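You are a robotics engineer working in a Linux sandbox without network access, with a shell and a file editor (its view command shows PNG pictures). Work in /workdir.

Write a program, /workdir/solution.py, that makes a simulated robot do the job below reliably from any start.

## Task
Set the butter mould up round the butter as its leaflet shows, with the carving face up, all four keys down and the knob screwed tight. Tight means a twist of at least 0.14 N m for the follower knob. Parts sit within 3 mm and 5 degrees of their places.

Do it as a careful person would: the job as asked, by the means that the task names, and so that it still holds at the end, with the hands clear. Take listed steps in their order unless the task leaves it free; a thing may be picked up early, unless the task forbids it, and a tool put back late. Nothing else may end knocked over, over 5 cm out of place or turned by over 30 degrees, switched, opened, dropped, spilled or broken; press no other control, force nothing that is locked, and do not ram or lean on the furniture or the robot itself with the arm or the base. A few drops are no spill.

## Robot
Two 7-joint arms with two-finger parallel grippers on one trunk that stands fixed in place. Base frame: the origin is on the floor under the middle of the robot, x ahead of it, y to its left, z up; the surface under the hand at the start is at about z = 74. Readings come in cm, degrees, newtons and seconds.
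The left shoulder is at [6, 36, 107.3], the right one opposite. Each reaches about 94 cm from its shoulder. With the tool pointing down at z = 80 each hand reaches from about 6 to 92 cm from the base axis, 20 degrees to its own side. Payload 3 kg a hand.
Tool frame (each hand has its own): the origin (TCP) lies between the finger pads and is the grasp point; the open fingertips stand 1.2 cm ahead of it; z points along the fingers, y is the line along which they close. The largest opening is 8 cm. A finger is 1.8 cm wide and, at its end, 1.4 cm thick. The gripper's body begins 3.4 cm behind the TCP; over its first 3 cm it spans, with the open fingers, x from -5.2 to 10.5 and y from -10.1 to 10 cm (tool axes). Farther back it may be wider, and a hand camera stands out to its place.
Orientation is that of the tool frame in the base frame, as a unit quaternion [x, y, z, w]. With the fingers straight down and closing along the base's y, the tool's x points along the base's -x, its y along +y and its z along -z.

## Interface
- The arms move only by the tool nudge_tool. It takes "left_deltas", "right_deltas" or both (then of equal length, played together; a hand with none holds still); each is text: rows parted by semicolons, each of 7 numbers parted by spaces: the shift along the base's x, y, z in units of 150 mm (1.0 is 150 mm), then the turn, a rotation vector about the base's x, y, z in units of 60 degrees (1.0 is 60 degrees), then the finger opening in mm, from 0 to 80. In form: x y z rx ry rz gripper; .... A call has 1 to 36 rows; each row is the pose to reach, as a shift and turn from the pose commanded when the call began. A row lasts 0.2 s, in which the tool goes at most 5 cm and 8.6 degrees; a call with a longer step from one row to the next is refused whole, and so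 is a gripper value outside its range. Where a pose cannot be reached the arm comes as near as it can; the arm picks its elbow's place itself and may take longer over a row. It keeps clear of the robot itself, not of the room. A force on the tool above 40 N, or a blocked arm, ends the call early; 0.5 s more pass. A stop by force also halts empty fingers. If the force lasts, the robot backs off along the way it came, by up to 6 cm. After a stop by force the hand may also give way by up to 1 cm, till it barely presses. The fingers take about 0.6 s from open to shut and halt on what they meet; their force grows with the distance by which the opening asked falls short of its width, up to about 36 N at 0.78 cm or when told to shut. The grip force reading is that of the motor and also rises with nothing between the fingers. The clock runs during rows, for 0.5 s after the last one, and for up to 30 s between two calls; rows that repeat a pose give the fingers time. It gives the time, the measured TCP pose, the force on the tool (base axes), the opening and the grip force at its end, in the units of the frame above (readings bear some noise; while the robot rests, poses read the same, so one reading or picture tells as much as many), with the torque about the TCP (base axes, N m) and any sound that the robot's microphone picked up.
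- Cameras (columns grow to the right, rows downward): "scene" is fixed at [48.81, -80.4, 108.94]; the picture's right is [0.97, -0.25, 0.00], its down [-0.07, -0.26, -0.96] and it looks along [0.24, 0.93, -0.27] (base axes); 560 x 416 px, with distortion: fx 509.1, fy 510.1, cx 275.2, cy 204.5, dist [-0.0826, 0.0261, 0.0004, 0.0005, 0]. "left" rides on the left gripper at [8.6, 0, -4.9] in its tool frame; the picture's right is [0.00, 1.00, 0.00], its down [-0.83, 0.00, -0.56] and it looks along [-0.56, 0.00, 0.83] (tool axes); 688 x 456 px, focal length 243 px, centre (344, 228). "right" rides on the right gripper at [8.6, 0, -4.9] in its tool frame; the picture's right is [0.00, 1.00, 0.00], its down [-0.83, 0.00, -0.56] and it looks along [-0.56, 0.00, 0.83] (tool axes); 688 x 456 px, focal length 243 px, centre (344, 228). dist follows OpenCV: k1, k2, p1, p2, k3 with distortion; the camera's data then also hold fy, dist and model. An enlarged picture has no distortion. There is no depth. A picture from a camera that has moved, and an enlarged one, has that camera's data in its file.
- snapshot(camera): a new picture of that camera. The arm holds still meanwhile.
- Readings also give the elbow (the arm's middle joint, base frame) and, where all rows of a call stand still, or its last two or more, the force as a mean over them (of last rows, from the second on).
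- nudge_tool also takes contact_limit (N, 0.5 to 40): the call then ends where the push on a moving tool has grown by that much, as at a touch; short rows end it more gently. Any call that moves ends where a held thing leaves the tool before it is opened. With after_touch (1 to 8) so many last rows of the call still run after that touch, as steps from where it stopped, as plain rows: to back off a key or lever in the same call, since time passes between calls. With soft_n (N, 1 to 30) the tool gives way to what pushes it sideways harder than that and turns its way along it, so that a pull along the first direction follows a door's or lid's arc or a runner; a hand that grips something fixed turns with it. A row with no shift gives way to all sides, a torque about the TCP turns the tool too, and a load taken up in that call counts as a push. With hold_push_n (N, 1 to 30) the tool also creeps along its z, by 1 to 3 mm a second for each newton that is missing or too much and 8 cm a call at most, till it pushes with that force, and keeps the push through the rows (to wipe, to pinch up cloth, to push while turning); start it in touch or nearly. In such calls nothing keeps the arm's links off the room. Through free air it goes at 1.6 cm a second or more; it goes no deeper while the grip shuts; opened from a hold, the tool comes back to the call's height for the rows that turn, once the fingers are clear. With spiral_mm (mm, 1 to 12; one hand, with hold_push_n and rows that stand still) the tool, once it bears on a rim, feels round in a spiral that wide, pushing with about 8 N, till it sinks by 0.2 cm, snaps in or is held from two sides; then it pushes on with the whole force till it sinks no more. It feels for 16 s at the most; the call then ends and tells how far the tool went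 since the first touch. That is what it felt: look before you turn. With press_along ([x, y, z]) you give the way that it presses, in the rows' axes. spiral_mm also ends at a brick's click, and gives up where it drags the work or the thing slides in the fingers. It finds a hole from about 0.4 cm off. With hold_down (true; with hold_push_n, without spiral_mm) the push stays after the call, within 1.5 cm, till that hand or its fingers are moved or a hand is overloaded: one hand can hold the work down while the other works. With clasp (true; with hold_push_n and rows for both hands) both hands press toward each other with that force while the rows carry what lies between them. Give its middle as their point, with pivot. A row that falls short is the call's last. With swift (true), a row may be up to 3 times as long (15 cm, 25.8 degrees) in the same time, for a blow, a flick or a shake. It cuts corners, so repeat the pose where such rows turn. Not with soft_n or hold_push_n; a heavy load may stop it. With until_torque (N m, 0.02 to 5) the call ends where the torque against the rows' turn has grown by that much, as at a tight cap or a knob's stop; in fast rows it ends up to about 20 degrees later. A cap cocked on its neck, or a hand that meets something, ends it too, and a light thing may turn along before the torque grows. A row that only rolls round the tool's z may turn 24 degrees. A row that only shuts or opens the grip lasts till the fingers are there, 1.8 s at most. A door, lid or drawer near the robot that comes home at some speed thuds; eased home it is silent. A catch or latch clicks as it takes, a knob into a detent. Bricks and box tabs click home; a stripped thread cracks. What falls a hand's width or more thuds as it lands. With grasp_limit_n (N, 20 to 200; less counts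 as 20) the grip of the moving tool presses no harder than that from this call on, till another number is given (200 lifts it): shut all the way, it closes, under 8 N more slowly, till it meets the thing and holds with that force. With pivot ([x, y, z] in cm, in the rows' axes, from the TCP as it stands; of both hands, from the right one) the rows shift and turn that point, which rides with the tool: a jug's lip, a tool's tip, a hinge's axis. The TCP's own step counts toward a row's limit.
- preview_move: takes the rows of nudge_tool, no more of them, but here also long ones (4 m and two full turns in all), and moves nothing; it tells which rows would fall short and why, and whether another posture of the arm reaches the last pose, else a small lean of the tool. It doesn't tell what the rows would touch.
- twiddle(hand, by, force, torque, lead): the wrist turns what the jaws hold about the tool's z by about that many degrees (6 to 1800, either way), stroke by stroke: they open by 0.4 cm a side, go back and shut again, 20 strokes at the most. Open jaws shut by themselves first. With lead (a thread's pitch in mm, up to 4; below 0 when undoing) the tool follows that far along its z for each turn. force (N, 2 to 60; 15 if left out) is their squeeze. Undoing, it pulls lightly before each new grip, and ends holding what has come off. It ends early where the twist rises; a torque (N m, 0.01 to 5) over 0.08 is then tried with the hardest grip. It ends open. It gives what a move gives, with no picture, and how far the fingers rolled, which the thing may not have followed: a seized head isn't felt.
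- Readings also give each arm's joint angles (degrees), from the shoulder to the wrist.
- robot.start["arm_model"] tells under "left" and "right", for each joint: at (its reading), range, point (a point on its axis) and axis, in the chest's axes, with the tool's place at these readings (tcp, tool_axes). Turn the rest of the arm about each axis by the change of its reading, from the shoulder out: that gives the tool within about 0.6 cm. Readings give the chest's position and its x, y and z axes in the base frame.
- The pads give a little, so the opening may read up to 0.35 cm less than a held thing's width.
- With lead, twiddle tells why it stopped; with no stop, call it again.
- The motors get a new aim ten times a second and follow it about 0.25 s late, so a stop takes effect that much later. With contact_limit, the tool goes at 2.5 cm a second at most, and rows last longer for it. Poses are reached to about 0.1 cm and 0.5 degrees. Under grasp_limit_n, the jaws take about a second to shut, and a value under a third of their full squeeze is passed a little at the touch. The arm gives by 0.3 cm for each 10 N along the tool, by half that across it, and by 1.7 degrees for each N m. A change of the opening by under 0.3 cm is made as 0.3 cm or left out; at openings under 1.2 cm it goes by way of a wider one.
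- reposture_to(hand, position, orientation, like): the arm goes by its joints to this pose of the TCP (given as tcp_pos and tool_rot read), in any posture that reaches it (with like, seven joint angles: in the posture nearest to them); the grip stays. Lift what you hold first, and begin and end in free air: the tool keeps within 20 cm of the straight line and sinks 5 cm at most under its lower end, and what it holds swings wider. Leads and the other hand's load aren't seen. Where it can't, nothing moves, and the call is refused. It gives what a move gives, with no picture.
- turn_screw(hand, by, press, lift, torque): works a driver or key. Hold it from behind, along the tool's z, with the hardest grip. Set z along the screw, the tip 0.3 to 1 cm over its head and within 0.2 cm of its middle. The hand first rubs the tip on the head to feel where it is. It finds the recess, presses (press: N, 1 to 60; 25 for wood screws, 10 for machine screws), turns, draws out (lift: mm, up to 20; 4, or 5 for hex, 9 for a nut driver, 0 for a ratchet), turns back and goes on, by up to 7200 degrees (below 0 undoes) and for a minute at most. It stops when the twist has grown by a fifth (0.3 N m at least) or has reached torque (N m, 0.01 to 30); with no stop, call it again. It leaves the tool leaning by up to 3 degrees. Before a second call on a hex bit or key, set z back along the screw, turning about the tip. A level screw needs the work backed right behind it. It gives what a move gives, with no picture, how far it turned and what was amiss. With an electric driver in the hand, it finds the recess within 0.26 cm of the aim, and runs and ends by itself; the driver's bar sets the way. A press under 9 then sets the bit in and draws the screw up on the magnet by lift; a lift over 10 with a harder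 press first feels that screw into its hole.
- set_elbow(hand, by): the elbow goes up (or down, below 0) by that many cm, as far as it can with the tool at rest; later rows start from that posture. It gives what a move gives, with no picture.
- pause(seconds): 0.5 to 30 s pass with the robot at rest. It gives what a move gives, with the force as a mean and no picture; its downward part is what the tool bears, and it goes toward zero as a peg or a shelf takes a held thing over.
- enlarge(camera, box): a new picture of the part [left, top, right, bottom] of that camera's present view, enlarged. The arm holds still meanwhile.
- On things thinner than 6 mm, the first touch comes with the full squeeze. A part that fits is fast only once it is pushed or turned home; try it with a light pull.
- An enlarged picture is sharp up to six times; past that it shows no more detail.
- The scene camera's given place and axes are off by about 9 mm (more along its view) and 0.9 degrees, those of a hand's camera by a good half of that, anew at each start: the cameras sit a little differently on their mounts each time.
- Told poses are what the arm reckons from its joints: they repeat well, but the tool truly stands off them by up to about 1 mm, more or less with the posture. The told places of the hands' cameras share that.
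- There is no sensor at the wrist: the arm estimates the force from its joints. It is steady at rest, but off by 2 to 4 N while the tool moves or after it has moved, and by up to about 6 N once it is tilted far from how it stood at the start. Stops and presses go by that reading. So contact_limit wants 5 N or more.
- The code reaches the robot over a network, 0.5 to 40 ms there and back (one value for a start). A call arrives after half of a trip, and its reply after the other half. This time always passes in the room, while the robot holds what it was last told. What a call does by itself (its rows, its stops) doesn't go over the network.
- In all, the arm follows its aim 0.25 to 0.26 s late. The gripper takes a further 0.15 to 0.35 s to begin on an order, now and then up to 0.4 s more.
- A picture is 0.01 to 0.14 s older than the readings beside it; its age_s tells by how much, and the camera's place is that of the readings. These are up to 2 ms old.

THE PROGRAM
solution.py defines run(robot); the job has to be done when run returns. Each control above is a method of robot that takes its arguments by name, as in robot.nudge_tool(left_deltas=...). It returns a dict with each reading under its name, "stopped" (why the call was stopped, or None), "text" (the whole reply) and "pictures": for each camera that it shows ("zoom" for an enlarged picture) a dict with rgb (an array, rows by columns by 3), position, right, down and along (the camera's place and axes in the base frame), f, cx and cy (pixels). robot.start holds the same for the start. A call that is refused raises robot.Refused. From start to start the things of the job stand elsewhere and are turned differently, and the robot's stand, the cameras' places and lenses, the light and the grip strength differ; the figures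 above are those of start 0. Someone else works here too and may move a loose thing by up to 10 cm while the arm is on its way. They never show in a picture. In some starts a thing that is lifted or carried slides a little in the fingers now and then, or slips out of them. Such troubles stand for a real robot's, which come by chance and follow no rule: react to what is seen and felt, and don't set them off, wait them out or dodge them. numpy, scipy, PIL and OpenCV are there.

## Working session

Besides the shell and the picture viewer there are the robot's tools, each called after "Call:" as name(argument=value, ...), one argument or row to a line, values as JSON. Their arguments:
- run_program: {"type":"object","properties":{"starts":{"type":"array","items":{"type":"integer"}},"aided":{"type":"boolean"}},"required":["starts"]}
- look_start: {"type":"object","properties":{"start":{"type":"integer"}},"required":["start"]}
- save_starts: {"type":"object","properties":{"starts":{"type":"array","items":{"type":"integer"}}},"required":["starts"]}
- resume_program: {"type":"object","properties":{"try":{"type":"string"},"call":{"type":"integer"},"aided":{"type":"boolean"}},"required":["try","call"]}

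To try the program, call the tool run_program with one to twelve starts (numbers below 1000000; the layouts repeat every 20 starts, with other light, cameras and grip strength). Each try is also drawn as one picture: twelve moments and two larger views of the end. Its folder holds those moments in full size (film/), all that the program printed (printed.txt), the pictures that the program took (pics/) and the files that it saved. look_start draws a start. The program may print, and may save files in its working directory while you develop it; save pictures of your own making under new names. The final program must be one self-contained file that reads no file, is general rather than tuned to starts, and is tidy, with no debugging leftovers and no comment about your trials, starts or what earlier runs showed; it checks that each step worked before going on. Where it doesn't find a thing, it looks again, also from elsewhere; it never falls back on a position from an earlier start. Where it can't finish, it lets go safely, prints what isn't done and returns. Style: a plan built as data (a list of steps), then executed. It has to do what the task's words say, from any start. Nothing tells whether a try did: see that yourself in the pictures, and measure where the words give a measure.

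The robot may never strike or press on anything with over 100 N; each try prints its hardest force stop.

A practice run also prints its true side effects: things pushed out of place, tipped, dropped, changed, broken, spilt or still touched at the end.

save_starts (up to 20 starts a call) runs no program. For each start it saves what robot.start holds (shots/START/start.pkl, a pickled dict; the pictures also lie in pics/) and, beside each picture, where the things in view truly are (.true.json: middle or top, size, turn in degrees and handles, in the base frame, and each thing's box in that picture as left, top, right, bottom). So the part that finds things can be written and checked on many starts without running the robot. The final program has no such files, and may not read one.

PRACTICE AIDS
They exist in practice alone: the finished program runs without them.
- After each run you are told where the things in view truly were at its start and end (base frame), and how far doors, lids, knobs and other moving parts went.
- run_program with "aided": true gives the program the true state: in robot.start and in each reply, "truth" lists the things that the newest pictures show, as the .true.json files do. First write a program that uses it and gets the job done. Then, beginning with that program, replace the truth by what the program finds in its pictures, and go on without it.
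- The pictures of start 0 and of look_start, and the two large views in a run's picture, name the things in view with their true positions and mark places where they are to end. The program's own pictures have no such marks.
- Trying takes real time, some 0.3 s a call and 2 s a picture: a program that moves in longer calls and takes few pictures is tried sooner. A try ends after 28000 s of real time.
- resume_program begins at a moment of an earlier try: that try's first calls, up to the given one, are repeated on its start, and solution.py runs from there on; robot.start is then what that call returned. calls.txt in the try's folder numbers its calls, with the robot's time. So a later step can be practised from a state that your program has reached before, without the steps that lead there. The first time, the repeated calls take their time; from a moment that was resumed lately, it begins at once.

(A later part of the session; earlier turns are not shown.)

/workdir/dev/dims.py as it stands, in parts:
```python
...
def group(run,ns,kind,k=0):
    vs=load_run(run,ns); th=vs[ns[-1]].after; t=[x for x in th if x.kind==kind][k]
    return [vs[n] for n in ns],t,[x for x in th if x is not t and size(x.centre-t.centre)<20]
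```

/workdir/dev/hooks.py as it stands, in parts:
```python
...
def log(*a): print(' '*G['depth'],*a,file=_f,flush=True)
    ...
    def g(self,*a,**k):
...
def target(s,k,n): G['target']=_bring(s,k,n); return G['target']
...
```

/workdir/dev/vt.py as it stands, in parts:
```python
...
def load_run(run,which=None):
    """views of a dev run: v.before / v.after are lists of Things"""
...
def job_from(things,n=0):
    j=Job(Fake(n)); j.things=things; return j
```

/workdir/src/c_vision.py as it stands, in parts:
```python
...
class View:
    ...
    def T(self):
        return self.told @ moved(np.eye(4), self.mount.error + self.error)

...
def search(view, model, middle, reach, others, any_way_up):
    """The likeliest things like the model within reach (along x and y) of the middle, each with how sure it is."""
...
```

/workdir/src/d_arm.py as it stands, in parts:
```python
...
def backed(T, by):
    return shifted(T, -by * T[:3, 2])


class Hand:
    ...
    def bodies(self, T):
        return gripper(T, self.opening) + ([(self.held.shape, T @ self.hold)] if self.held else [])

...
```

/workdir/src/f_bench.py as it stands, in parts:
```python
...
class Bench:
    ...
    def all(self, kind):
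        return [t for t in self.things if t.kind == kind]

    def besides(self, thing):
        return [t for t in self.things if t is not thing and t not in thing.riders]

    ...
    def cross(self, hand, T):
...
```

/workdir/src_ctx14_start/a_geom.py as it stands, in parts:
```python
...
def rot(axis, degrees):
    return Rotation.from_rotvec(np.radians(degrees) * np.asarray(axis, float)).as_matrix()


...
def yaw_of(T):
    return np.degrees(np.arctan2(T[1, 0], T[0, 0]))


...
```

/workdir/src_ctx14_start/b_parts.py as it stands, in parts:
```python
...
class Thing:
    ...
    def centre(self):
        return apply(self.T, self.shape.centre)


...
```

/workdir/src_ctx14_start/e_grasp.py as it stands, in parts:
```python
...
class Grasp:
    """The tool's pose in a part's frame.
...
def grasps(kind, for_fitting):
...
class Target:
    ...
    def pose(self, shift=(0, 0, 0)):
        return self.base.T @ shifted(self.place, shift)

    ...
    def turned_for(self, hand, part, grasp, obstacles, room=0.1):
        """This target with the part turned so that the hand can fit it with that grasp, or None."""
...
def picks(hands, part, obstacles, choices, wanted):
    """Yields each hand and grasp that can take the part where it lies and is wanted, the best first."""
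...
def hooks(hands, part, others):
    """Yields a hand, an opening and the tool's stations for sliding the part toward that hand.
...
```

View /workdir/v/show.png

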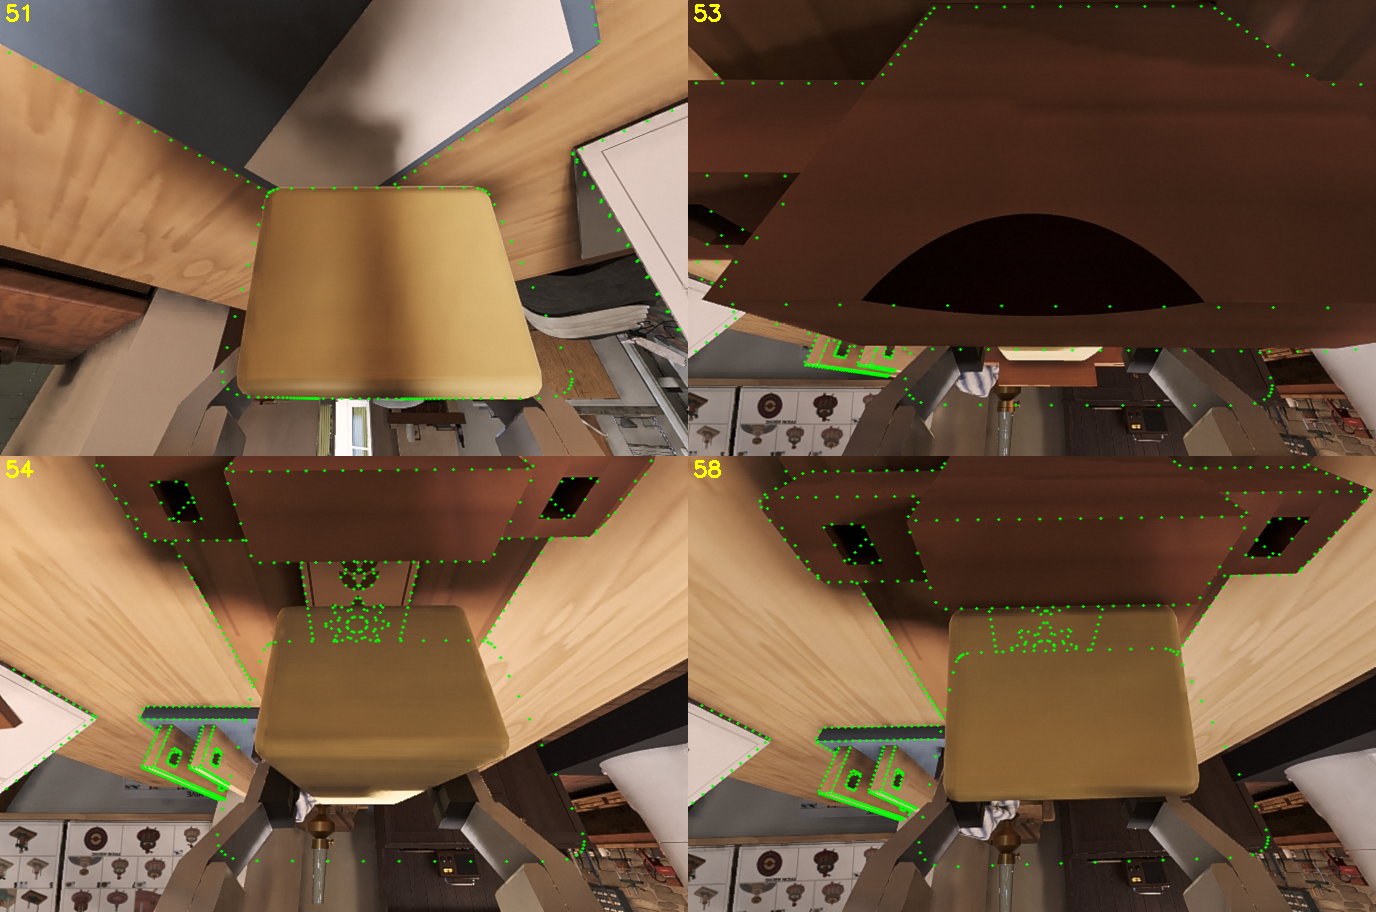

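```bash
cd /workdir && python3 - <<'E'
import glob,re
for f in sorted(glob.glob('runs/06[3-9]*/log.txt')+glob.glob('runs/07[0-49]*/log.txt')+glob.glob('runs/080*/log.txt')):
    L=open(f).read().split('\n'); g=None
    for i,l in enumerate(L):
        if 'choose_pick butter' in l and 'G(p' in l: g=l
        if 'closings' in l and g:
            p=[float(x) for x in re.search(r'G\(p\[(.*?)\]',g).group(1).split()]; z=[float(x) for x in re.search(r' z\[(.*?)\]',g).group(1).split()]
            if abs(p[0])>0.55:
                nxt=[re.search(r'lean\[ *(\S+)',m).group(1)+'/'+m.split()[-1 if 'true' not in m else m.split().index([w for w in m.split() if w.startswith('true')][0])-1] for m in L[i:i+12] if 'measure_hold v' in m][:2]
                print(f[5:8]+f[14:17],p[0],p[2],'lean',z[0],l.split()[1],l.split()[3],nxt,[m.strip()[:50] for m in L[i:i+12] if '!!' in m][:1])
E
grep -n "butter" src/e_grasp.py | cut -c1-200; grep -n "^def grasps" -A42 src/e_grasp.py | cut -c1-190
```

```text
068174 1.17 2.77 lean -0.34 24N 5.18>4.88/16.0 ['-0.34/6/67', '-0.34/10/69'] []
070169 1.09 2.79 lean -0.17 40N 5.32>5.19/4.1 ['-0.19/56/58', '-0.24/55/56'] []
070194 1.17 2.77 lean -0.34 21N 5.03>5.14/5.6 ['-0.34/79/85', '-0.35/78/85'] []
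074209 1.0 2.3 lean -0.17 30N 5.35>5.21/3.3 ['-0.23/59/61', '-0.3/47/48'] []
080229 1.09 2.79 lean -0.17 22N 4.92>5.02/4.3 ['-0.17/65/67', '-0.2/50/52'] []
080234 1.17 2.77 lean -0.34 45N 5.16>5.23/3.1 ['-0.35/4/71', '-0.36/7/67'] ['!! measure_hold the butter cannot be made out in t']
18:    "butter": ([((x, 0, 2.3), Y, 5.4, 2 * abs(x)) for x in (0, -1, 1)],
60:        return bearing > (1.1 if part.kind == "butter" else 0.4 if part.kind == "key" else 0.5)
63:def grasps(kind, for_fitting):
64-    pitches = range(-180, 180, 15) if not for_fitting else (0,) if kind == "knob" else range(-30, 31, 10)
65-    backs = (0, 0.12) if kind == "plate" and for_fitting else (0, 0.5, 0.95)
66-    for point, across, width, cost in PINCHES[kind][0 if for_fitting else 1]:
67-        along = Y if across is Z else -Z
68-        for closing, pitch, back in itertools.product((across, -across), pitches, backs):
69-            R = np.c_[np.cross(closing, along), closing, along] @ rot(Y, pitch)
70-            yield Grasp(backed(pose(point, R), back), width, cost + 2 * back + for_fitting * abs(pitch) / 8)
71-
72-
73-def top_edge_grasps():
74-    for pitch, closing in itertools.product((0, -10, 10, -20, 20), (Y, -Y)):
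75-        yield Grasp(pose((0, 0, 6.7 + abs(pitch) / 120), np.c_[np.cross(closing, -Z), closing, -Z] @ rot(Y, pitch)), 1.4, 0)
76-
77-
78-def has_room(tool, gap, obstacles, room):
79-    """Whether the gripper keeps that far off the obstacles and the table; its body needs more than its fingers."""
80-    hand = gripper(tool, gap)
81-    needs = ((hand[:2], room), (hand[2:], room + 0.3))
82-    return (all(lowest(some) - TABLE > need for some, need in needs)
83-            and all(clearance(some, obstacles, need) >= need for some, need in needs))
84-
85-
86-def opening_for(grasp, part_pose, part, obstacles, room=0.15):
87-    """The widest of a few openings with which the hand can come in, or None."""
88-    tool = grasp.tool(part_pose)
89-    if clearance(gripper(grasp.T, grasp.width + 0.3), [(part.shape, np.eye(4))], 1.0) < 0.1:
90-        return None
91-    for spare in (2.6, 1.6, 0.8):
92-        opening = min(8.0, grasp.span + spare)
93-        if all(has_room(backed(tool, by), opening, obstacles + [(part.shape, part_pose)], room) for by in (0, 1.5, APPROACH)):
94-            return opening
95-    return None
96-
97-
98-class Target:
99-    """A part's place on its base, and the stations (shifts from that place) through which it goes home."""
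100-
101-    def __init__(self, base, place, stations):
102-        self.base, self.place, self.stations = base, place, stations
103-
104-    def pose(self, shift=(0, 0, 0)):
105-        return self.base.T @ shifted(self.place, shift)
```

```bash
cd /workdir && sed -n 66,182p src/g_job.py
```

```text
        hand.aim = hand.tool
        hand.go(backed(hand.aim, APPROACH), pace=1.0)

    def sole_presses(self, slide):
        """Yields a hand, its opening, a pose in the sole's frame that sets the fingertips in the recess, and how far to slide.

        Spread fingers keep the sole from turning. Shut ones can lean, and so reach farther, but only for a first stretch.
        """
        sole, way = self.sole, unit(slide @ self.sole.T[:3, :3])
        heading = np.degrees(np.arctan2(way[1], way[0]))
        spread = [(5.0, rot(Z, yaw) @ DOWN @ rot(Y, pitch), slide) for pitch in (0, -15, 15) for yaw in (90, -90)]
        shut = [(0.0, rot(np.cross(Z, way), lean) @ rot(Z, heading + yaw) @ DOWN, min(length, size(slide)) * unit(slide))
                for lean in (12, 20, 26, 32, 38) for length in (9, 5) for yaw in (90, -90, 180)]
        for (opening, R, by), hand in itertools.product(spread + shut, sorted(self.hands, key=lambda h: size(sole.p - h.shoulder))):
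            spot = way / np.abs(way[:2] / (6.3 - 0.4 * opening, 1.9)).max() + 2.55 * Z
            tips = np.vstack([apply(T, shape.corners) for shape, T in fingers(pose(R=R), opening)])
            press = pose(spot - tips[tips[:, 2] < tips[:, 2].min() + 0.01].mean(0), R)
            tool = sole.T @ press
            if (all(hand.reaches(T) and has_room(T, opening, bodies(self.besides(sole) + sole.riders), 0.2)
                    for T in (tool, shifted(tool, 10 * Z), shifted(tool, by), backed(shifted(tool, by), APPROACH)))
                    and clearance(gripper(tool, opening)[2:], bodies([sole])) > 0.6):
                yield hand, opening, press, by

    def bring_sole_near(self):
        """Slides the sole over the table until all its places are in reach."""
        sole = self.sole
        for _ in range(6):
            if self.overreach(sole.T) < 0.5:
                return
            slide = self.free_slide(bodies(self.besides(sole)))
            if slide is None:
                slide = self.free_slide(bodies([t for t in self.besides(sole) if t.kind in FITTINGS]))
            if slide is None:
                raise Trouble("the sole is out of reach and hemmed in")
            hand, opening, press, by = next(self.sole_presses(slide), [None] * 4)
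            if hand is None:
                raise Trouble("the sole is out of reach")
            hand.opening = opening
            self.travel(hand, shifted(sole.T @ press, 10 * Z))
            if self.confirm(self.view(hand), sole):
                self.slide(hand, sole, sole.T @ press, by, SOLE_PRESS_N)
                hand.go(shifted(hand.aim, 8 * Z))
                if settle([self.view(hand)], sole, self.things) > SURE:
                    continue
            self.relocate(sole)
        raise Trouble("the sole does not slide into reach")

    # ------------------------------------------------ picking up

    def choose_pick(self, part, target):
        """A hand and a grasp: one that fits the part if there is any, and none that has been blocked twice."""
        obstacles = bodies(self.besides(part))
        if part.kind == "knob":
            level = square_to(np.cross(Z, part.T[:3, 2]) + 0.05 * part.T[:3, 0], part.T[:3, 2])
            part.T = pose(part.p, np.c_[level, np.cross(part.T[:3, 2], level), part.T[:3, 2]])
        fitting, others = list(grasps(part.kind, True)), list(grasps(part.kind, False))
        options = [picks(self.hands, part, obstacles, fitting, lambda hand, grasp: target.turned_for(hand, part, grasp, obstacles)),
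                   picks(self.hands, part, obstacles, others, lambda hand, grasp: handover(hand, grasp, self.other(hand), part, target, obstacles)),
                   picks(self.hands, part, obstacles, fitting + others, lambda hand, grasp: True)]
        if tilt_of(part.T) < 30 and part.kind in ("plate", "butter", "follower"):
            del options[1]
        for hand, grasp in itertools.chain(*options):
            if sum(is_near(grasp.tool(part.T), T, 3.0, 25) for T in self.blocked) < 2:
                return hand, grasp
        return None, None

    def draw_nearer(self, part):
        """Hooks the fingertips behind a part that is hard to reach and slides it in; returns whether that could be tried."""
        for hand, opening, tools in hooks(self.hands, part, self.besides(part)):
            hand.opening, expected = opening, part.centre
            self.travel(hand, backed(tools[0], APPROACH + 2))
            if self.confirm(self.view(hand, part), part):
                tools = [shifted(T, (part.centre - expected) * [1, 1, 0]) for T in tools]
                if hand.reach_in(tools[0]):
                    hand.feel(*tools[1:], pace=0.3)
                    part.T = shifted(part.T, (hand.tool - tools[0])[:3, 3] * [1, 1, 0.5])
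                    hand.feel(shifted(hand.aim, 0.8 * unit((tools[0] - tools[-1])[:3, 3] * [1, 1, 0])))
                hand.feel(backed(hand.aim, APPROACH))
            return True
        return False

    def drag(self, part):
        """Presses on a part that cannot be grasped and slides it to where it has room; returns whether that could be tried."""
        for hand, tool, by in drags(self.hands, part, self.besides(part)):
            beneath = [t for t in self.things if t.kind in ("rack", "sole") and clearance(bodies([part]), bodies([t])) < 0.3]
            hand.opening = 0.0
            self.travel(hand, backed(tool, APPROACH))
            self.slide(hand, part, tool, by, PART_PRESS_N)
            for thing in beneath:
                self.examine(thing)
            return True
        return False

    def come_over(self, part, target):
        """Brings a hand to just short of the part, looking at it on the way; returns the hand and its grasp.

        A part that lies awkwardly is slid to a better place, unless another of its kind can be tried first.
        """
        views = [] if self.carrier(part) else self.examine(part)
        for attempt in range(8):
            hand, grasp = self.choose_pick(part, target)
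            self.out_of_grasp[part] += not grasp
            awkward = part.kind == "butter" and grasp.roll if grasp else self.out_of_grasp[self.next_part(part.kind)]
            if awkward and not self.carrier(part) and (self.draw_nearer if part.kind == "butter" else self.drag)(part):
                views = self.examine(part)
                continue
            if not grasp:
                raise Trouble(f"the {part.kind} lies where no hand can take it")
            hand.opening, planned = grasp.opening, grasp.tool(part.T)
            self.travel(hand, shifted(backed(planned, APPROACH), 7 * Z))
            if self.confirm(self.view(hand, part), part, views):
                if hand.feel(backed(grasp.tool(part.T), APPROACH)):
                    self.blocked.append(planned)
                    raise Trouble(f"something is in the way to the {part.kind}")
                if self.confirm(self.view(hand, part), part, views):
                    if (is_near(grasp.tool(part.T), planned, 0.12, 1.5) or hand.reaches(grasp.tool(part.T), -0.3)
                            and opening_for(grasp, part.T, part, bodies(self.besides(part)), 0.0)):
```

```bash
cd /workdir && export OMP_NUM_THREADS=1 OPENBLAS_NUM_THREADS=1 && grep -n "^def hooks" -A34 src/e_grasp.py | cut -c1-200; grep -n "^def picks" -A24 src/e_grasp.py | cut -c1-200; cat > v/hk.py <<'E'
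exec(open('/workdir/dev/vt.py').read())
import re
for r in ('068_start174','070_start169','070_start194','074_start209','080_start229','080_start234'):
    L=open('/workdir/runs/%s/log.txt'%r).read().split('\n'); i=[k for k,l in enumerate(L) if 'closings' in l][0]
    n=int(re.search(r'confirm v(\d+)',[l for l in L[:i] if 'confirm v' in l][-1]).group(1))
    v=load_run(r,[n])[n]; j=job_from(v.after); part=j.all('butter')[0]
    h=next(hooks(j.hands,part,j.besides(part)),None)
    cen=next(picks(j.hands,part,bodies(j.besides(part)),[g for g in grasps('butter',True) if abs(g.T[0,3])<0.7],lambda h,g:True),None)
    print(r,part.centre.round(1),round(yaw_of(part.T)),'hook',h and (h[1],(h[2][-1]-h[2][0])[:3,3].round(1)),'centred',cen and (cen[1].T[:3,3].round(1),cen[1].T[:3,2].round(2),cen[1].roll))
E
python3 v/hk.py
```

```text
155:def hooks(hands, part, others):
156-    """Yields a hand, an opening and the tool's stations for sliding the part toward that hand.
157-
158-    Both fingertips go behind the part; where they do not reach so far, the open fingers stand astride it.
159-    """
160-    hand, obstacles = min(hands, key=lambda hand: size(part.p - hand.shoulder)), bodies(others)
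161-    inward = square_to(hand.shoulder - part.p, Z)
162-    ways = [square_to(s * axis, Z) for axis in part.T[:3, :3].T for s in (1, -1) if abs(axis[2]) < 0.6]
163-    points = apply(part.T, part.shape.corners) - part.centre
164-    for astride, way in itertools.product((0, 1, -1), sorted((way for way in ways if way @ inward > 0.5), key=lambda way: -way @ inward)):
165-        yaw, ahead = np.degrees(np.arctan2(-way[1], -way[0])) + 90 * astride, points @ way
166-        front_foot = part.centre[2] + points[ahead > 0, 2].min()
167-        back_top = points[ahead < ahead.min() + 0.5, 2].max()
168-        opening = 8.0 if astride else np.clip(0.45 * np.ptp(points @ np.cross(way, Z)) - 1.5, 0, 6)
169-        steps = [t for t in others if t.kind in FITTINGS and apply(t.T, t.shape.corners)[:, 2].max() < front_foot + 0.2]
170-        rise = max(0.0, min(front_foot, TABLE + 1.3) - lowest(bodies([part]))) * Z
171-        walls = bodies([t for t in others if t not in steps])
172-        room = min(0.3, clearance(bodies([part]), walls) - 0.05)
173-        for length in (9.0, 7.0, 5.0, 3.5):
174-            if any(clearance([(part.shape, shifted(part.T, d * way))], walls) < room for d in np.arange(1.0, length + 1)):
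175-                continue
176-            for lean, depth in itertools.product(range(0, 33, 4), (1.0, 0.6, 0.2, -0.2, -0.5)):
177-                at_edge = tool_at(part.centre + ahead.min() * way + (back_top - depth) * Z, yaw, lean * np.cross(Z, way))
178-                behind = (shifted(at_edge @ pose(astride * 4.7 * Y), -d * way) for d in np.arange(0.6, 3.0, 0.15))
179-                tool = next((T for T in behind if clearance(fingers(T, opening), bodies([part])) > 0.4), at_edge)
180-                tools = [tool_at(tool[:3, 3] + d * way + rise * (d > 1), yaw, max(0.0, lean - 2.5 * d) * np.cross(Z, way))
181-                         for d in (0.0, 0.6, 3.0, length)]
182-                if (all(hand.reaches(T) and has_room(T, opening, obstacles, 0.15) for T in tools + [backed(tool, APPROACH)])
183-                        and has_room(shifted(tool, 0.5 * way), opening, bodies([part]), -0.2)):
184-                    yield hand, opening, tools
185-
186-
187-def presses(hands, part, obstacles):
188-    """Yields each hand and pose in which it can set its shut fingertips on top of the part, the most upright first."""
189-    long_axis = part.T[:3, np.argmax(part.shape.half)] * [1, 1, 0] * part.shape.half.max()
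135:def picks(hands, part, obstacles, choices, wanted):
136-    """Yields each hand and grasp that can take the part where it lies and is wanted, the best first."""
137-    options, unwanted, floor = [], set(), max(TABLE, lowest(bodies([part])))
138-    for grasp, roll in itertools.product(choices, range(-28, 29, 4)):
139-        lean = np.degrees(np.arccos(np.clip(-(part.T[2, :3] @ grasp.T[:3, :3] @ (0, -np.sin(np.radians(roll)), np.cos(np.radians(roll)))), -1, 1)))
140-        if lean < 62:
141-            cost = grasp.cost + abs(roll) / 3 + lean / 20
142-            options += [(cost + size(part.p - hand.shoulder) / 5, hand, grasp, roll) for hand in hands]
143-    for _, hand, square, roll in sorted(options, key=lambda option: option[0]):
144-        grasp = Grasp(square.T, square.width, square.cost, roll)
145-        if (hand, square) not in unwanted and hand.reaches(grasp.tool(part.T), -0.7):
146-            grasp.keep_above(floor + 0.2, part)
147-            if grasp.centre_on(part) and all(hand.reaches(shifted(grasp.tool(part.T), up * Z)) for up in (0, 10)):
148-                grasp.opening = opening_for(grasp, part.T, part, obstacles)
149-            if grasp.opening and wanted(hand, grasp):
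150-                yield hand, grasp
151-            elif grasp.opening:
152-                unwanted.add((hand, square))
153-
154-
155-def hooks(hands, part, others):
156-    """Yields a hand, an opening and the tool's stations for sliding the part toward that hand.
157-
158-    Both fingertips go behind the part; where they do not reach so far, the open fingers stand astride it.
159-    """
068_start174 [ 90.3 -32.4  77.4] 139 hook None centred (array([0.2, 0. , 2.8]), array([-0.34,  0.  , -0.94]), 4)
070_start169 [ 87.8 -19.9  77.4] 172 hook None centred (array([0. , 0. , 2.3]), array([-0.34,  0.  , -0.94]), 0)
070_start194 [ 90.5 -32.4  77.4] 139 hook None centred (array([0.2, 0. , 2.8]), array([-0.34,  0.  , -0.94]), 4)
074_start209 [ 87.6 -19.9  77.4] 172 hook None centred (array([0. , 0. , 2.3]), array([-0.34,  0.  , -0.94]), 0)
080_start229 [ 87.8 -20.   77.4] 172 hook None centred (array([0. , 0. , 2.3]), array([-0.34,  0.  , -0.94]), 0)
080_start234 [ 90.3 -32.4  77.4] 139 hook None centred (array([0.2, 0. , 2.8]), array([-0.34,  0.  , -0.94]), 4)
```

```bash
cd /workdir && export OMP_NUM_THREADS=1 OPENBLAS_NUM_THREADS=1 && sed -n 8,24p src/e_grasp.py | cut -c1-170; sed -n 105,133p src/e_grasp.py | cut -c1-170; cat > v/hk.py <<'E'
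exec(open('/workdir/dev/vt.py').read())
import re
def grasps2(xs,pitches,w):
    for x in xs:
        for closing,pitch,back in itertools.product((Y,-Y),pitches,(0,0.5,0.95)):
            R=np.c_[np.cross(closing,-Z),closing,-Z]@rot(Y,pitch); T=backed(pose((x,0,2.3),R),back)
            yield Grasp(T,5.4,w*abs(T[0,3])+2*back+abs(pitch)/8)
for r in ('070_start169','080_start229','080_start234','070_start194'):
    L=open('/workdir/runs/%s/log.txt'%r).read().split('\n'); i=[k for k,l in enumerate(L) if 'closings' in l][0]
    n=int(re.search(r'confirm v(\d+)',[l for l in L[:i] if 'confirm v' in l][-1]).group(1))
    v=load_run(r,[n])[n]; j=job_from(v.after); part=j.all('butter')[0]; target=j.target('butter',0); ob=bodies(j.besides(part))
    for xs,ps,w in (((0,-1,1),range(-30,31,10),2),((0,-.5,.5,-1,1),range(-30,31,10),4),((0,-.5,.5,-1,1),range(-30,31,5),4),((0,-.3,.3,-.6,.6,-1,1),range(-30,31,5),5)):
        t=time.time(); c=next(picks(j.hands,part,ob,list(grasps2(xs,ps,w)),lambda h,g:target.turned_for(h,part,g,ob)),None)
        print(r,len(xs),ps.step,c and (c[1].T[:3,3].round(2),c[1].T[:3,2].round(2),c[1].roll),'%.0fs'%(time.time()-t))
E
python3 v/hk.py
```

```text
# It is fitted with one of the first sort; those of the second only serve to pick it up when it lies otherwise.
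PINCHES = {
    "end": ([((0, 0, 6.5), X, 1.8, 0)],
            [((0, 0, 2.4), Y, 6.0, 0), ((0, 0, 3.7), Z, 7.4, 2), ((0, 0, 1.8), X, 1.8, 1)]),
    "side": ([((x, 0, 5.55), Y, 1.4, abs(x)) for x in (0, -2, 2)],
             [((x, 0, 3.2), Z, 6.4, abs(x) / 4) for x in (0, -4.5, 4.5)] + [((x, 0, 1.0), Y, 1.4, 1) for x in (-3, 3)]),
    "key": ([((0, 0, 4.45), X, 2.2, 0), ((0, 0, 4.45), Y, 0.8, 2)],
            [((0, 0, 1.6), X, 0.8, 0), ((0, 0, 1.6), Y, 0.8, 0), ((0, 0, 2.8), Z, 5.6, 3)]),
    "plate": ([((x, 0, 1.68), Y, 5.8, abs(x) / 2) for x in np.arange(-4.0, 4.1)],
              [((x, 0, 0.55), Y, 5.8, abs(x) / 4) for x in (0, -3, 3, -5.7, 5.7)] + [((x, 0, 0.6), Z, 1.2, 0) for x in (-3, 3)]),
    "butter": ([((x, 0, 2.3), Y, 5.4, 2 * abs(x)) for x in (0, -1, 1)],
               [((0, 0, 2.1), Z, 4.2, 0)] + [((x, 0, z), Y, 5.4, 2 * abs(x)) for x in (0, -1, 1, -2, 2) for z in (1.6, 2.6)]),
    "follower": ([((x, 0, 2.5), Y, 2.2, abs(x)) for x in (0, -2, 2)],
                 [((x, 0, 0.6), Y, 5.8, 0) for x in (0, -3, 3)] + [((x, 0, 1.2), Z, 2.4, 1) for x in (-2.5, 2.5)]),
    "knob": ([((0, 0, 3.3), across, 3.6, 0) for across in ROUND],
             [((0, 0, z), across, width, cost) for z, width, cost in ((0.6, 2.4, 0), (3.1, 3.6, 2)) for across in ROUND]
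             + [((0, 0, 2.2), Z, 4.4, 3)]),
        return self.base.T @ shifted(self.place, shift)

    @property
    def midway(self):
        """The station half along the last stretch."""
        return (self.stations[-2] + self.stations[-1]) / 2

    def way_out(self, part):
        """The shift that draws a part back along the last stretch of its way home; none if it is not on that stretch."""
        here = apply(inv(self.base.T), part.p) - self.place[:3, 3]
        outward = unit(self.stations[-2] - self.stations[-1])
        left = (self.stations[-2] - here) @ outward
        on_it = left > 0 and size(np.cross(here, outward)) < 0.6 and here @ outward > -0.6
        return self.base.T[:3, :3] @ outward * left * on_it

    def turned_for(self, hand, part, grasp, obstacles, room=0.1):
        """This target with the part turned so that the hand can fit it with that grasp, or None."""
        options, last = [], self.midway if part.kind == "side" else 0 * Z
        for symmetry in SYMMETRIES[part.kind]:
            target = Target(self.base, self.place @ symmetry, self.stations)
            tools = [target.pose(shift) @ grasp.T for shift in [last, 12 * Z] + self.stations[:-1]]
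            if all(hand.reaches(tool) for tool in tools):
                camera_outside = size((apply(tools[0], LENS[:3, 3]) - self.base.p)[:2])
                options.append((abs(hand.posture(tools[0])[3] + 45) / 100 - camera_outside / 4, tools, target))
        for _, tools, target in sorted(options, key=lambda option: option[0]):
            if all(has_room(tool, grasp.width + 0.6, obstacles, room) for tool in tools):
                return target
        return None

070_start169 3 10 (array([1.09, 0.  , 2.79]), array([-0.17,  0.  , -0.98]), 0) 0s
070_start169 5 10 (array([-0.5,  0. ,  2.3]), array([-0.34,  0.  , -0.94]), 0) 0s
070_start169 5 5 (array([0. , 0. , 2.3]), array([-0.26,  0.  , -0.97]), 0) 0s
070_start169 7 5 (array([0. , 0. , 2.3]), array([-0.26,  0.  , -0.97]), 0) 0s
080_start229 3 10 (array([1. , 0. , 2.3]), array([-0.17,  0.  , -0.98]), 0) 0s
080_start229 5 10 (array([-0.5,  0. ,  2.3]), array([-0.34,  0.  , -0.94]), 0) 0s
080_start229 5 5 (array([0. , 0. , 2.3]), array([-0.26,  0.  , -0.97]), 0) 0s
080_start229 7 5 (array([0. , 0. , 2.3]), array([-0.26,  0.  , -0.97]), 0) 0s
080_start234 3 10 (array([1.17, 0.  , 2.77]), array([-0.34,  0.  , -0.94]), 0) 0s
080_start234 5 10 (array([-0.18,  0.  ,  3.19]), array([-0.34,  0.  , -0.94]), 4) 0s
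080_start234 5 5 (array([0.13, 0.  , 2.78]), array([-0.26,  0.  , -0.97]), 8) 1s
080_start234 7 5 (array([-0.13,  0.  ,  2.77]), array([-0.34,  0.  , -0.94]), 4) 1s
070_start194 3 10 (array([1.17, 0.  , 2.77]), array([-0.34,  0.  , -0.94]), 0) 0s
070_start194 5 10 (array([-0.18,  0.  ,  3.19]), array([-0.34,  0.  , -0.94]), 4) 0s
070_start194 5 5 (array([0.13, 0.  , 2.78]), array([-0.26,  0.  , -0.97]), 8) 1s
070_start194 7 5 (array([0.02, 0.  , 3.19]), array([-0.34,  0.  , -0.94]), 4) 1s
```

```bash
cd /workdir; wc -l src/*.py; cat dev/mk.sh; cat src/e_grasp.py
```

```text
   231 src/a_geom.py
   174 src/b_parts.py
   368 src/c_vision.py
   234 src/d_arm.py
   269 src/e_grasp.py
   227 src/f_bench.py
   520 src/g_job.py
    38 src/h_run.py
  2061 total
#!/bin/bash
# usage: dev/mk.sh 'a-d' extra.py...   builds solution.py
cd /workdir; r=$1; shift
cat src/[$r]_*.py "$@" > solution.py
python3 -m py_compile solution.py && wc -l solution.py


# ---------------------------------------------------------------- choosing grasps

ROUND = circle(1, 0, 12)[:6]

# Where a part can be pinched: the TCP's deepest place, the closing axis, the width and a cost.
# It is fitted with one of the first sort; those of the second only serve to pick it up when it lies otherwise.
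PINCHES = {
    "end": ([((0, 0, 6.5), X, 1.8, 0)],
            [((0, 0, 2.4), Y, 6.0, 0), ((0, 0, 3.7), Z, 7.4, 2), ((0, 0, 1.8), X, 1.8, 1)]),
    "side": ([((x, 0, 5.55), Y, 1.4, abs(x)) for x in (0, -2, 2)],
             [((x, 0, 3.2), Z, 6.4, abs(x) / 4) for x in (0, -4.5, 4.5)] + [((x, 0, 1.0), Y, 1.4, 1) for x in (-3, 3)]),
    "key": ([((0, 0, 4.45), X, 2.2, 0), ((0, 0, 4.45), Y, 0.8, 2)],
            [((0, 0, 1.6), X, 0.8, 0), ((0, 0, 1.6), Y, 0.8, 0), ((0, 0, 2.8), Z, 5.6, 3)]),
    "plate": ([((x, 0, 1.68), Y, 5.8, abs(x) / 2) for x in np.arange(-4.0, 4.1)],
              [((x, 0, 0.55), Y, 5.8, abs(x) / 4) for x in (0, -3, 3, -5.7, 5.7)] + [((x, 0, 0.6), Z, 1.2, 0) for x in (-3, 3)]),
    "butter": ([((x, 0, 2.3), Y, 5.4, 2 * abs(x)) for x in (0, -1, 1)],
               [((0, 0, 2.1), Z, 4.2, 0)] + [((x, 0, z), Y, 5.4, 2 * abs(x)) for x in (0, -1, 1, -2, 2) for z in (1.6, 2.6)]),
    "follower": ([((x, 0, 2.5), Y, 2.2, abs(x)) for x in (0, -2, 2)],
                 [((x, 0, 0.6), Y, 5.8, 0) for x in (0, -3, 3)] + [((x, 0, 1.2), Z, 2.4, 1) for x in (-2.5, 2.5)]),
    "knob": ([((0, 0, 3.3), across, 3.6, 0) for across in ROUND],
             [((0, 0, z), across, width, cost) for z, width, cost in ((0.6, 2.4, 0), (3.1, 3.6, 2)) for across in ROUND]
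             + [((0, 0, 2.2), Z, 4.4, 3)]),
}
HALF_TURN = [flat(0, 0, 0, yaw) for yaw in (0, 180)]
SYMMETRIES = {kind: HALF_TURN for kind in PINCHES}
SYMMETRIES["knob"] = [flat(0, 0, 0, yaw) for yaw in range(0, 360, 30)]
APPROACH = 4.5


class Grasp:
    """The tool's pose in a part's frame.

    Where the arm cannot come in square, the pads are slanted by a roll till the part comes free and turns square to them.
    """

    def __init__(self, T, width, cost, roll=0.0):
        self.T, self.width, self.cost, self.roll = T, width, cost, roll
        self.aside, self.span, self.opening = 0.0, width, None

    def tool(self, part_pose):
        return part_pose @ self.T @ pose(R=rot(X, self.roll)) @ pose(self.aside * Y)

    def keep_above(self, level, part):
        """Goes less deep where a fingertip would come below the level."""
        tool = self.tool(part.T)
        self.T = backed(self.T, max(0.0, level - lowest(fingers(tool, self.width + 0.8))) / -tool[2, 2])

    def centre_on(self, part):
        """Centres the pads on what lies between them; returns whether both get enough of a bearing."""
        if part.kind == "knob" and size(self.T[:2, 3]) > 0.8:
            return False
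        depths, across = np.meshgrid(np.arange(1.2, -1.0, -0.15), np.arange(-4.0, 4.01, 0.05), indexing="ij")
        inside = part.shape.distance(apply(self.tool(np.eye(4)), np.stack([0 * across, across, depths], -1))) < 0
        sides = [np.where(inside, s * across, -9).max(1) for s in (1, -1)]
        if self.roll:
            self.aside, self.span = (sides[0].max() - sides[1].max()) / 2, sides[0].max() + sides[1].max()
        bearing = min(0.15 * np.sum(side > max(side.max() - 0.6, self.width / 2 - 0.9)) for side in sides)
        return bearing > (1.1 if part.kind == "butter" else 0.4 if part.kind == "key" else 0.5)


def grasps(kind, for_fitting):
    pitches = range(-180, 180, 15) if not for_fitting else (0,) if kind == "knob" else range(-30, 31, 10)
    backs = (0, 0.12) if kind == "plate" and for_fitting else (0, 0.5, 0.95)
    for point, across, width, cost in PINCHES[kind][0 if for_fitting else 1]:
        along = Y if across is Z else -Z
        for closing, pitch, back in itertools.product((across, -across), pitches, backs):
            R = np.c_[np.cross(closing, along), closing, along] @ rot(Y, pitch)
            yield Grasp(backed(pose(point, R), back), width, cost + 2 * back + for_fitting * abs(pitch) / 8)


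def top_edge_grasps():
    for pitch, closing in itertools.product((0, -10, 10, -20, 20), (Y, -Y)):
        yield Grasp(pose((0, 0, 6.7 + abs(pitch) / 120), np.c_[np.cross(closing, -Z), closing, -Z] @ rot(Y, pitch)), 1.4, 0)


def has_room(tool, gap, obstacles, room):
    """Whether the gripper keeps that far off the obstacles and the table; its body needs more than its fingers."""
    hand = gripper(tool, gap)
    needs = ((hand[:2], room), (hand[2:], room + 0.3))
    return (all(lowest(some) - TABLE > need for some, need in needs)
            and all(clearance(some, obstacles, need) >= need for some, need in needs))


def opening_for(grasp, part_pose, part, obstacles, room=0.15):
    """The widest of a few openings with which the hand can come in, or None."""
    tool = grasp.tool(part_pose)
    if clearance(gripper(grasp.T, grasp.width + 0.3), [(part.shape, np.eye(4))], 1.0) < 0.1:
        return None
    for spare in (2.6, 1.6, 0.8):
        opening = min(8.0, grasp.span + spare)
        if all(has_room(backed(tool, by), opening, obstacles + [(part.shape, part_pose)], room) for by in (0, 1.5, APPROACH)):
            return opening
    return None


class Target:
    """A part's place on its base, and the stations (shifts from that place) through which it goes home."""

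    def __init__(self, base, place, stations):
        self.base, self.place, self.stations = base, place, stations

    def pose(self, shift=(0, 0, 0)):
        return self.base.T @ shifted(self.place, shift)

    @property
    def midway(self):
        """The station half along the last stretch."""
        return (self.stations[-2] + self.stations[-1]) / 2

    def way_out(self, part):
        """The shift that draws a part back along the last stretch of its way home; none if it is not on that stretch."""
        here = apply(inv(self.base.T), part.p) - self.place[:3, 3]
        outward = unit(self.stations[-2] - self.stations[-1])
        left = (self.stations[-2] - here) @ outward
        on_it = left > 0 and size(np.cross(here, outward)) < 0.6 and here @ outward > -0.6
        return self.base.T[:3, :3] @ outward * left * on_it

    def turned_for(self, hand, part, grasp, obstacles, room=0.1):
        """This target with the part turned so that the hand can fit it with that grasp, or None."""
        options, last = [], self.midway if part.kind == "side" else 0 * Z
        for symmetry in SYMMETRIES[part.kind]:
            target = Target(self.base, self.place @ symmetry, self.stations)
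            tools = [target.pose(shift) @ grasp.T for shift in [last, 12 * Z] + self.stations[:-1]]
            if all(hand.reaches(tool) for tool in tools):
                camera_outside = size((apply(tools[0], LENS[:3, 3]) - self.base.p)[:2])
                options.append((abs(hand.posture(tools[0])[3] + 45) / 100 - camera_outside / 4, tools, target))
        for _, tools, target in sorted(options, key=lambda option: option[0]):
            if all(has_room(tool, grasp.width + 0.6, obstacles, room) for tool in tools):
                return target
        return None


def picks(hands, part, obstacles, choices, wanted):
    """Yields each hand and grasp that can take the part where it lies and is wanted, the best first."""
    options, unwanted, floor = [], set(), max(TABLE, lowest(bodies([part])))
    for grasp, roll in itertools.product(choices, range(-28, 29, 4)):
        lean = np.degrees(np.arccos(np.clip(-(part.T[2, :3] @ grasp.T[:3, :3] @ (0, -np.sin(np.radians(roll)), np.cos(np.radians(roll)))), -1, 1)))
        if lean < 62:
            cost = grasp.cost + abs(roll) / 3 + lean / 20
            options += [(cost + size(part.p - hand.shoulder) / 5, hand, grasp, roll) for hand in hands]
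    for _, hand, square, roll in sorted(options, key=lambda option: option[0]):
        grasp = Grasp(square.T, square.width, square.cost, roll)
        if (hand, square) not in unwanted and hand.reaches(grasp.tool(part.T), -0.7):
            grasp.keep_above(floor + 0.2, part)
            if grasp.centre_on(part) and all(hand.reaches(shifted(grasp.tool(part.T), up * Z)) for up in (0, 10)):
                grasp.opening = opening_for(grasp, part.T, part, obstacles)
            if grasp.opening and wanted(hand, grasp):
                yield hand, grasp
            elif grasp.opening:
                unwanted.add((hand, square))


def hooks(hands, part, others):
    """Yields a hand, an opening and the tool's stations for sliding the part toward that hand.

    Both fingertips go behind the part; where they do not reach so far, the open fingers stand astride it.
    """
    hand, obstacles = min(hands, key=lambda hand: size(part.p - hand.shoulder)), bodies(others)
    inward = square_to(hand.shoulder - part.p, Z)
    ways = [square_to(s * axis, Z) for axis in part.T[:3, :3].T for s in (1, -1) if abs(axis[2]) < 0.6]
    points = apply(part.T, part.shape.corners) - part.centre
    for astride, way in itertools.product((0, 1, -1), sorted((way for way in ways if way @ inward > 0.5), key=lambda way: -way @ inward)):
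        yaw, ahead = np.degrees(np.arctan2(-way[1], -way[0])) + 90 * astride, points @ way
        front_foot = part.centre[2] + points[ahead > 0, 2].min()
        back_top = points[ahead < ahead.min() + 0.5, 2].max()
        opening = 8.0 if astride else np.clip(0.45 * np.ptp(points @ np.cross(way, Z)) - 1.5, 0, 6)
        steps = [t for t in others if t.kind in FITTINGS and apply(t.T, t.shape.corners)[:, 2].max() < front_foot + 0.2]
        rise = max(0.0, min(front_foot, TABLE + 1.3) - lowest(bodies([part]))) * Z
        walls = bodies([t for t in others if t not in steps])
        room = min(0.3, clearance(bodies([part]), walls) - 0.05)
        for length in (9.0, 7.0, 5.0, 3.5):
            if any(clearance([(part.shape, shifted(part.T, d * way))], walls) < room for d in np.arange(1.0, length + 1)):
                continue
            for lean, depth in itertools.product(range(0, 33, 4), (1.0, 0.6, 0.2, -0.2, -0.5)):
                at_edge = tool_at(part.centre + ahead.min() * way + (back_top - depth) * Z, yaw, lean * np.cross(Z, way))
                behind = (shifted(at_edge @ pose(astride * 4.7 * Y), -d * way) for d in np.arange(0.6, 3.0, 0.15))
                tool = next((T for T in behind if clearance(fingers(T, opening), bodies([part])) > 0.4), at_edge)
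                tools = [tool_at(tool[:3, 3] + d * way + rise * (d > 1), yaw, max(0.0, lean - 2.5 * d) * np.cross(Z, way))
                         for d in (0.0, 0.6, 3.0, length)]
                if (all(hand.reaches(T) and has_room(T, opening, obstacles, 0.15) for T in tools + [backed(tool, APPROACH)])
                        and has_room(shifted(tool, 0.5 * way), opening, bodies([part]), -0.2)):
                    yield hand, opening, tools


def presses(hands, part, obstacles):
    """Yields each hand and pose in which it can set its shut fingertips on top of the part, the most upright first."""
    long_axis = part.T[:3, np.argmax(part.shape.half)] * [1, 1, 0] * part.shape.half.max()
    columns = [part.centre + share * long_axis + np.arange(12, -12, -0.05)[:, None] * Z for share in (0, 0.4, -0.4, 0.8, -0.8)]
    tops = [inside[0] for inside in (c[part.shape.distance(apply(inv(part.T), c)) < 0] for c in columns) if len(inside)]
    leans = [0 * X] + [lean * axis for lean in (15, 30, 42) for axis in circle(1, 0, 8)]
    for lean, top, yaw in itertools.product(leans, tops, range(0, 360, 30)):
        tool = backed(tool_at(top, yaw, lean), 1.2 + size(lean) / 60)
        for hand in sorted(hands, key=lambda hand: size(top - hand.shoulder)):
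            if all(hand.reaches(T) and has_room(T, 0, obstacles, 0.1) for T in (tool, backed(tool, APPROACH))):
                yield hand, tool


def drags(hands, part, others):
    """Yields a hand, where it presses on the part, and a slide; first those after which the part can be picked."""
    obstacles, choices, in_vain = bodies(others), list(grasps(part.kind, True)) + list(grasps(part.kind, False)), []
    face = max((s * axis for axis in part.T[:3, :3].T for s in (1, -1)), key=Z.dot)
    ways = [d + max(0.0, -(face @ d) / face[2]) * Z for d in sorted(circle(1, 0, 16), key=X.dot)]
    ways += [s * axis * [1, 1, 0] for axis in part.T[:3, :3].T for s in (1, -1) if abs(axis[2]) < 0.3]
    room = clearance(bodies([part]), obstacles, 0.0) - 0.05
    pressed = list(itertools.islice(presses(hands, part, obstacles), 150))
    for length, way in itertools.product((4, 7, 10), ways):
        path = [d * way + 0.2 * Z for d in range(1, length + 1)]
        if all(clearance([(part.shape, shifted(part.T, shift))], obstacles, 0.0) > room for shift in path):
            for hand, tool in pressed:
                if all(hand.reaches(shifted(tool, shift)) and has_room(shifted(tool, shift), 0, obstacles, 0.1) for shift in path[::-3]):
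                    if any(picks(hands, part.copy_at(shifted(part.T, (length - 1.5) * way)), obstacles, choices, lambda *_: True)):
                        yield hand, tool, length * way * [1, 1, 0]
                    in_vain.append((hand, tool, length * way * [1, 1, 0]))
                    break
    yield from sorted(in_vain, key=lambda drag: drag[2] @ X - size(drag[2]))


def spot_for(hand, part, hold, obstacles):
    """A pose on the bare table in front of the robot at which the hand can lay the part down, or None."""
    rests = [R @ S[:3, :3] for R, _ in KINDS[part.kind].rests for S in SYMMETRIES[part.kind]]
    rests = sorted(rests, key=lambda R: (R @ hold[:3, :3].T)[2, 2])[:3] + [DOWN @ hold[:3, :3]]
    spots = [(x, y, TABLE) for x in range(44, 70, 4) for y in range(-40, 41, 4)]
    spots.sort(key=lambda spot: size(np.subtract(spot[:2], (50, 16 * hand.side))))
    for rest, room, spot in itertools.product(rests, (4.0, 1.5), spots):
        for yaw in range(0, 360, 45):
            T = resting(part.shape, rot(Z, yaw) @ rest, np.array(spot))
            tool = T @ inv(hold)
            if not has_room(tool, hand.width + 1, [], -0.25):
                break
            if (hand.reaches(tool, 3) and hand.reaches(shifted(tool, 12 * Z), 3) and clearance([(part.shape, T)], obstacles, 5) > room
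                    and clearance(gripper(tool, 8), obstacles) > 1):
                return T
    return None


def meeting_pose(giver, given, taker, taken):
    """A pose in mid-air at which both hands can hold the part, each coming from its own side; or None."""
    apart = unit((taken.T - given.T)[:3, 2]) * giver.side
    mean = (taken.T + given.T)[:3, 2]
    down = square_to(mean + 0.01 * given.T[:3, 0], apart)
    for lean in (20, 0, 40, 60, 90, 120, 150, 180, 210, 240, 270, 300, 330):
        for yaw in (0, -20, 20):
            R = rot(Z, yaw) @ rot(Y, -lean) @ DOWN @ np.array([np.cross(apart, down), apart, down])
            T = pose(np.array([58, 0, TABLE + 27]) - R @ taken.T[:3, 3], R)
            tools = ((giver, T @ given.T), (taker, T @ taken.T), (taker, backed(T @ taken.T, 10)))
            if all(hand.reaches(tool) and tool[2, 2] < 0.1 for hand, tool in tools):
                return T
    return None


def hands_apart(one, other):
    """Whether two grippers keep clear of each other; their bodies need more room than their fingers."""
    return clearance(one[2:], other[2:], 1.0) > 0.8 and clearance(one, other, 0.4) > 0.3


def handover(giver, given, taker, part, target, obstacles):
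    """The taker's grasp and the meeting pose for passing the part on so that it can be fitted, or None."""
    for taken in sorted(grasps(part.kind, True), key=lambda grasp: grasp.cost):
        taken.opening = min(8.0, taken.width + 1.8)
        moments = ((given.width, taken.opening, 0), (given.width, taken.opening, 3), (given.width, taken.width, 0),
                   (given.width + 1.0, taken.width, 0))
        if (taken.T[:3, 2] @ given.T[:3, 2] < 0.3 and taken.centre_on(part)
                and all(hands_apart(gripper(given.T, a), gripper(backed(taken.T, back), b)) for a, b, back in moments)):
            meeting = meeting_pose(giver, given, taker, taken)
            if meeting is not None and target.turned_for(taker, part, taken, obstacles):
                return taken, meeting
    return None
```

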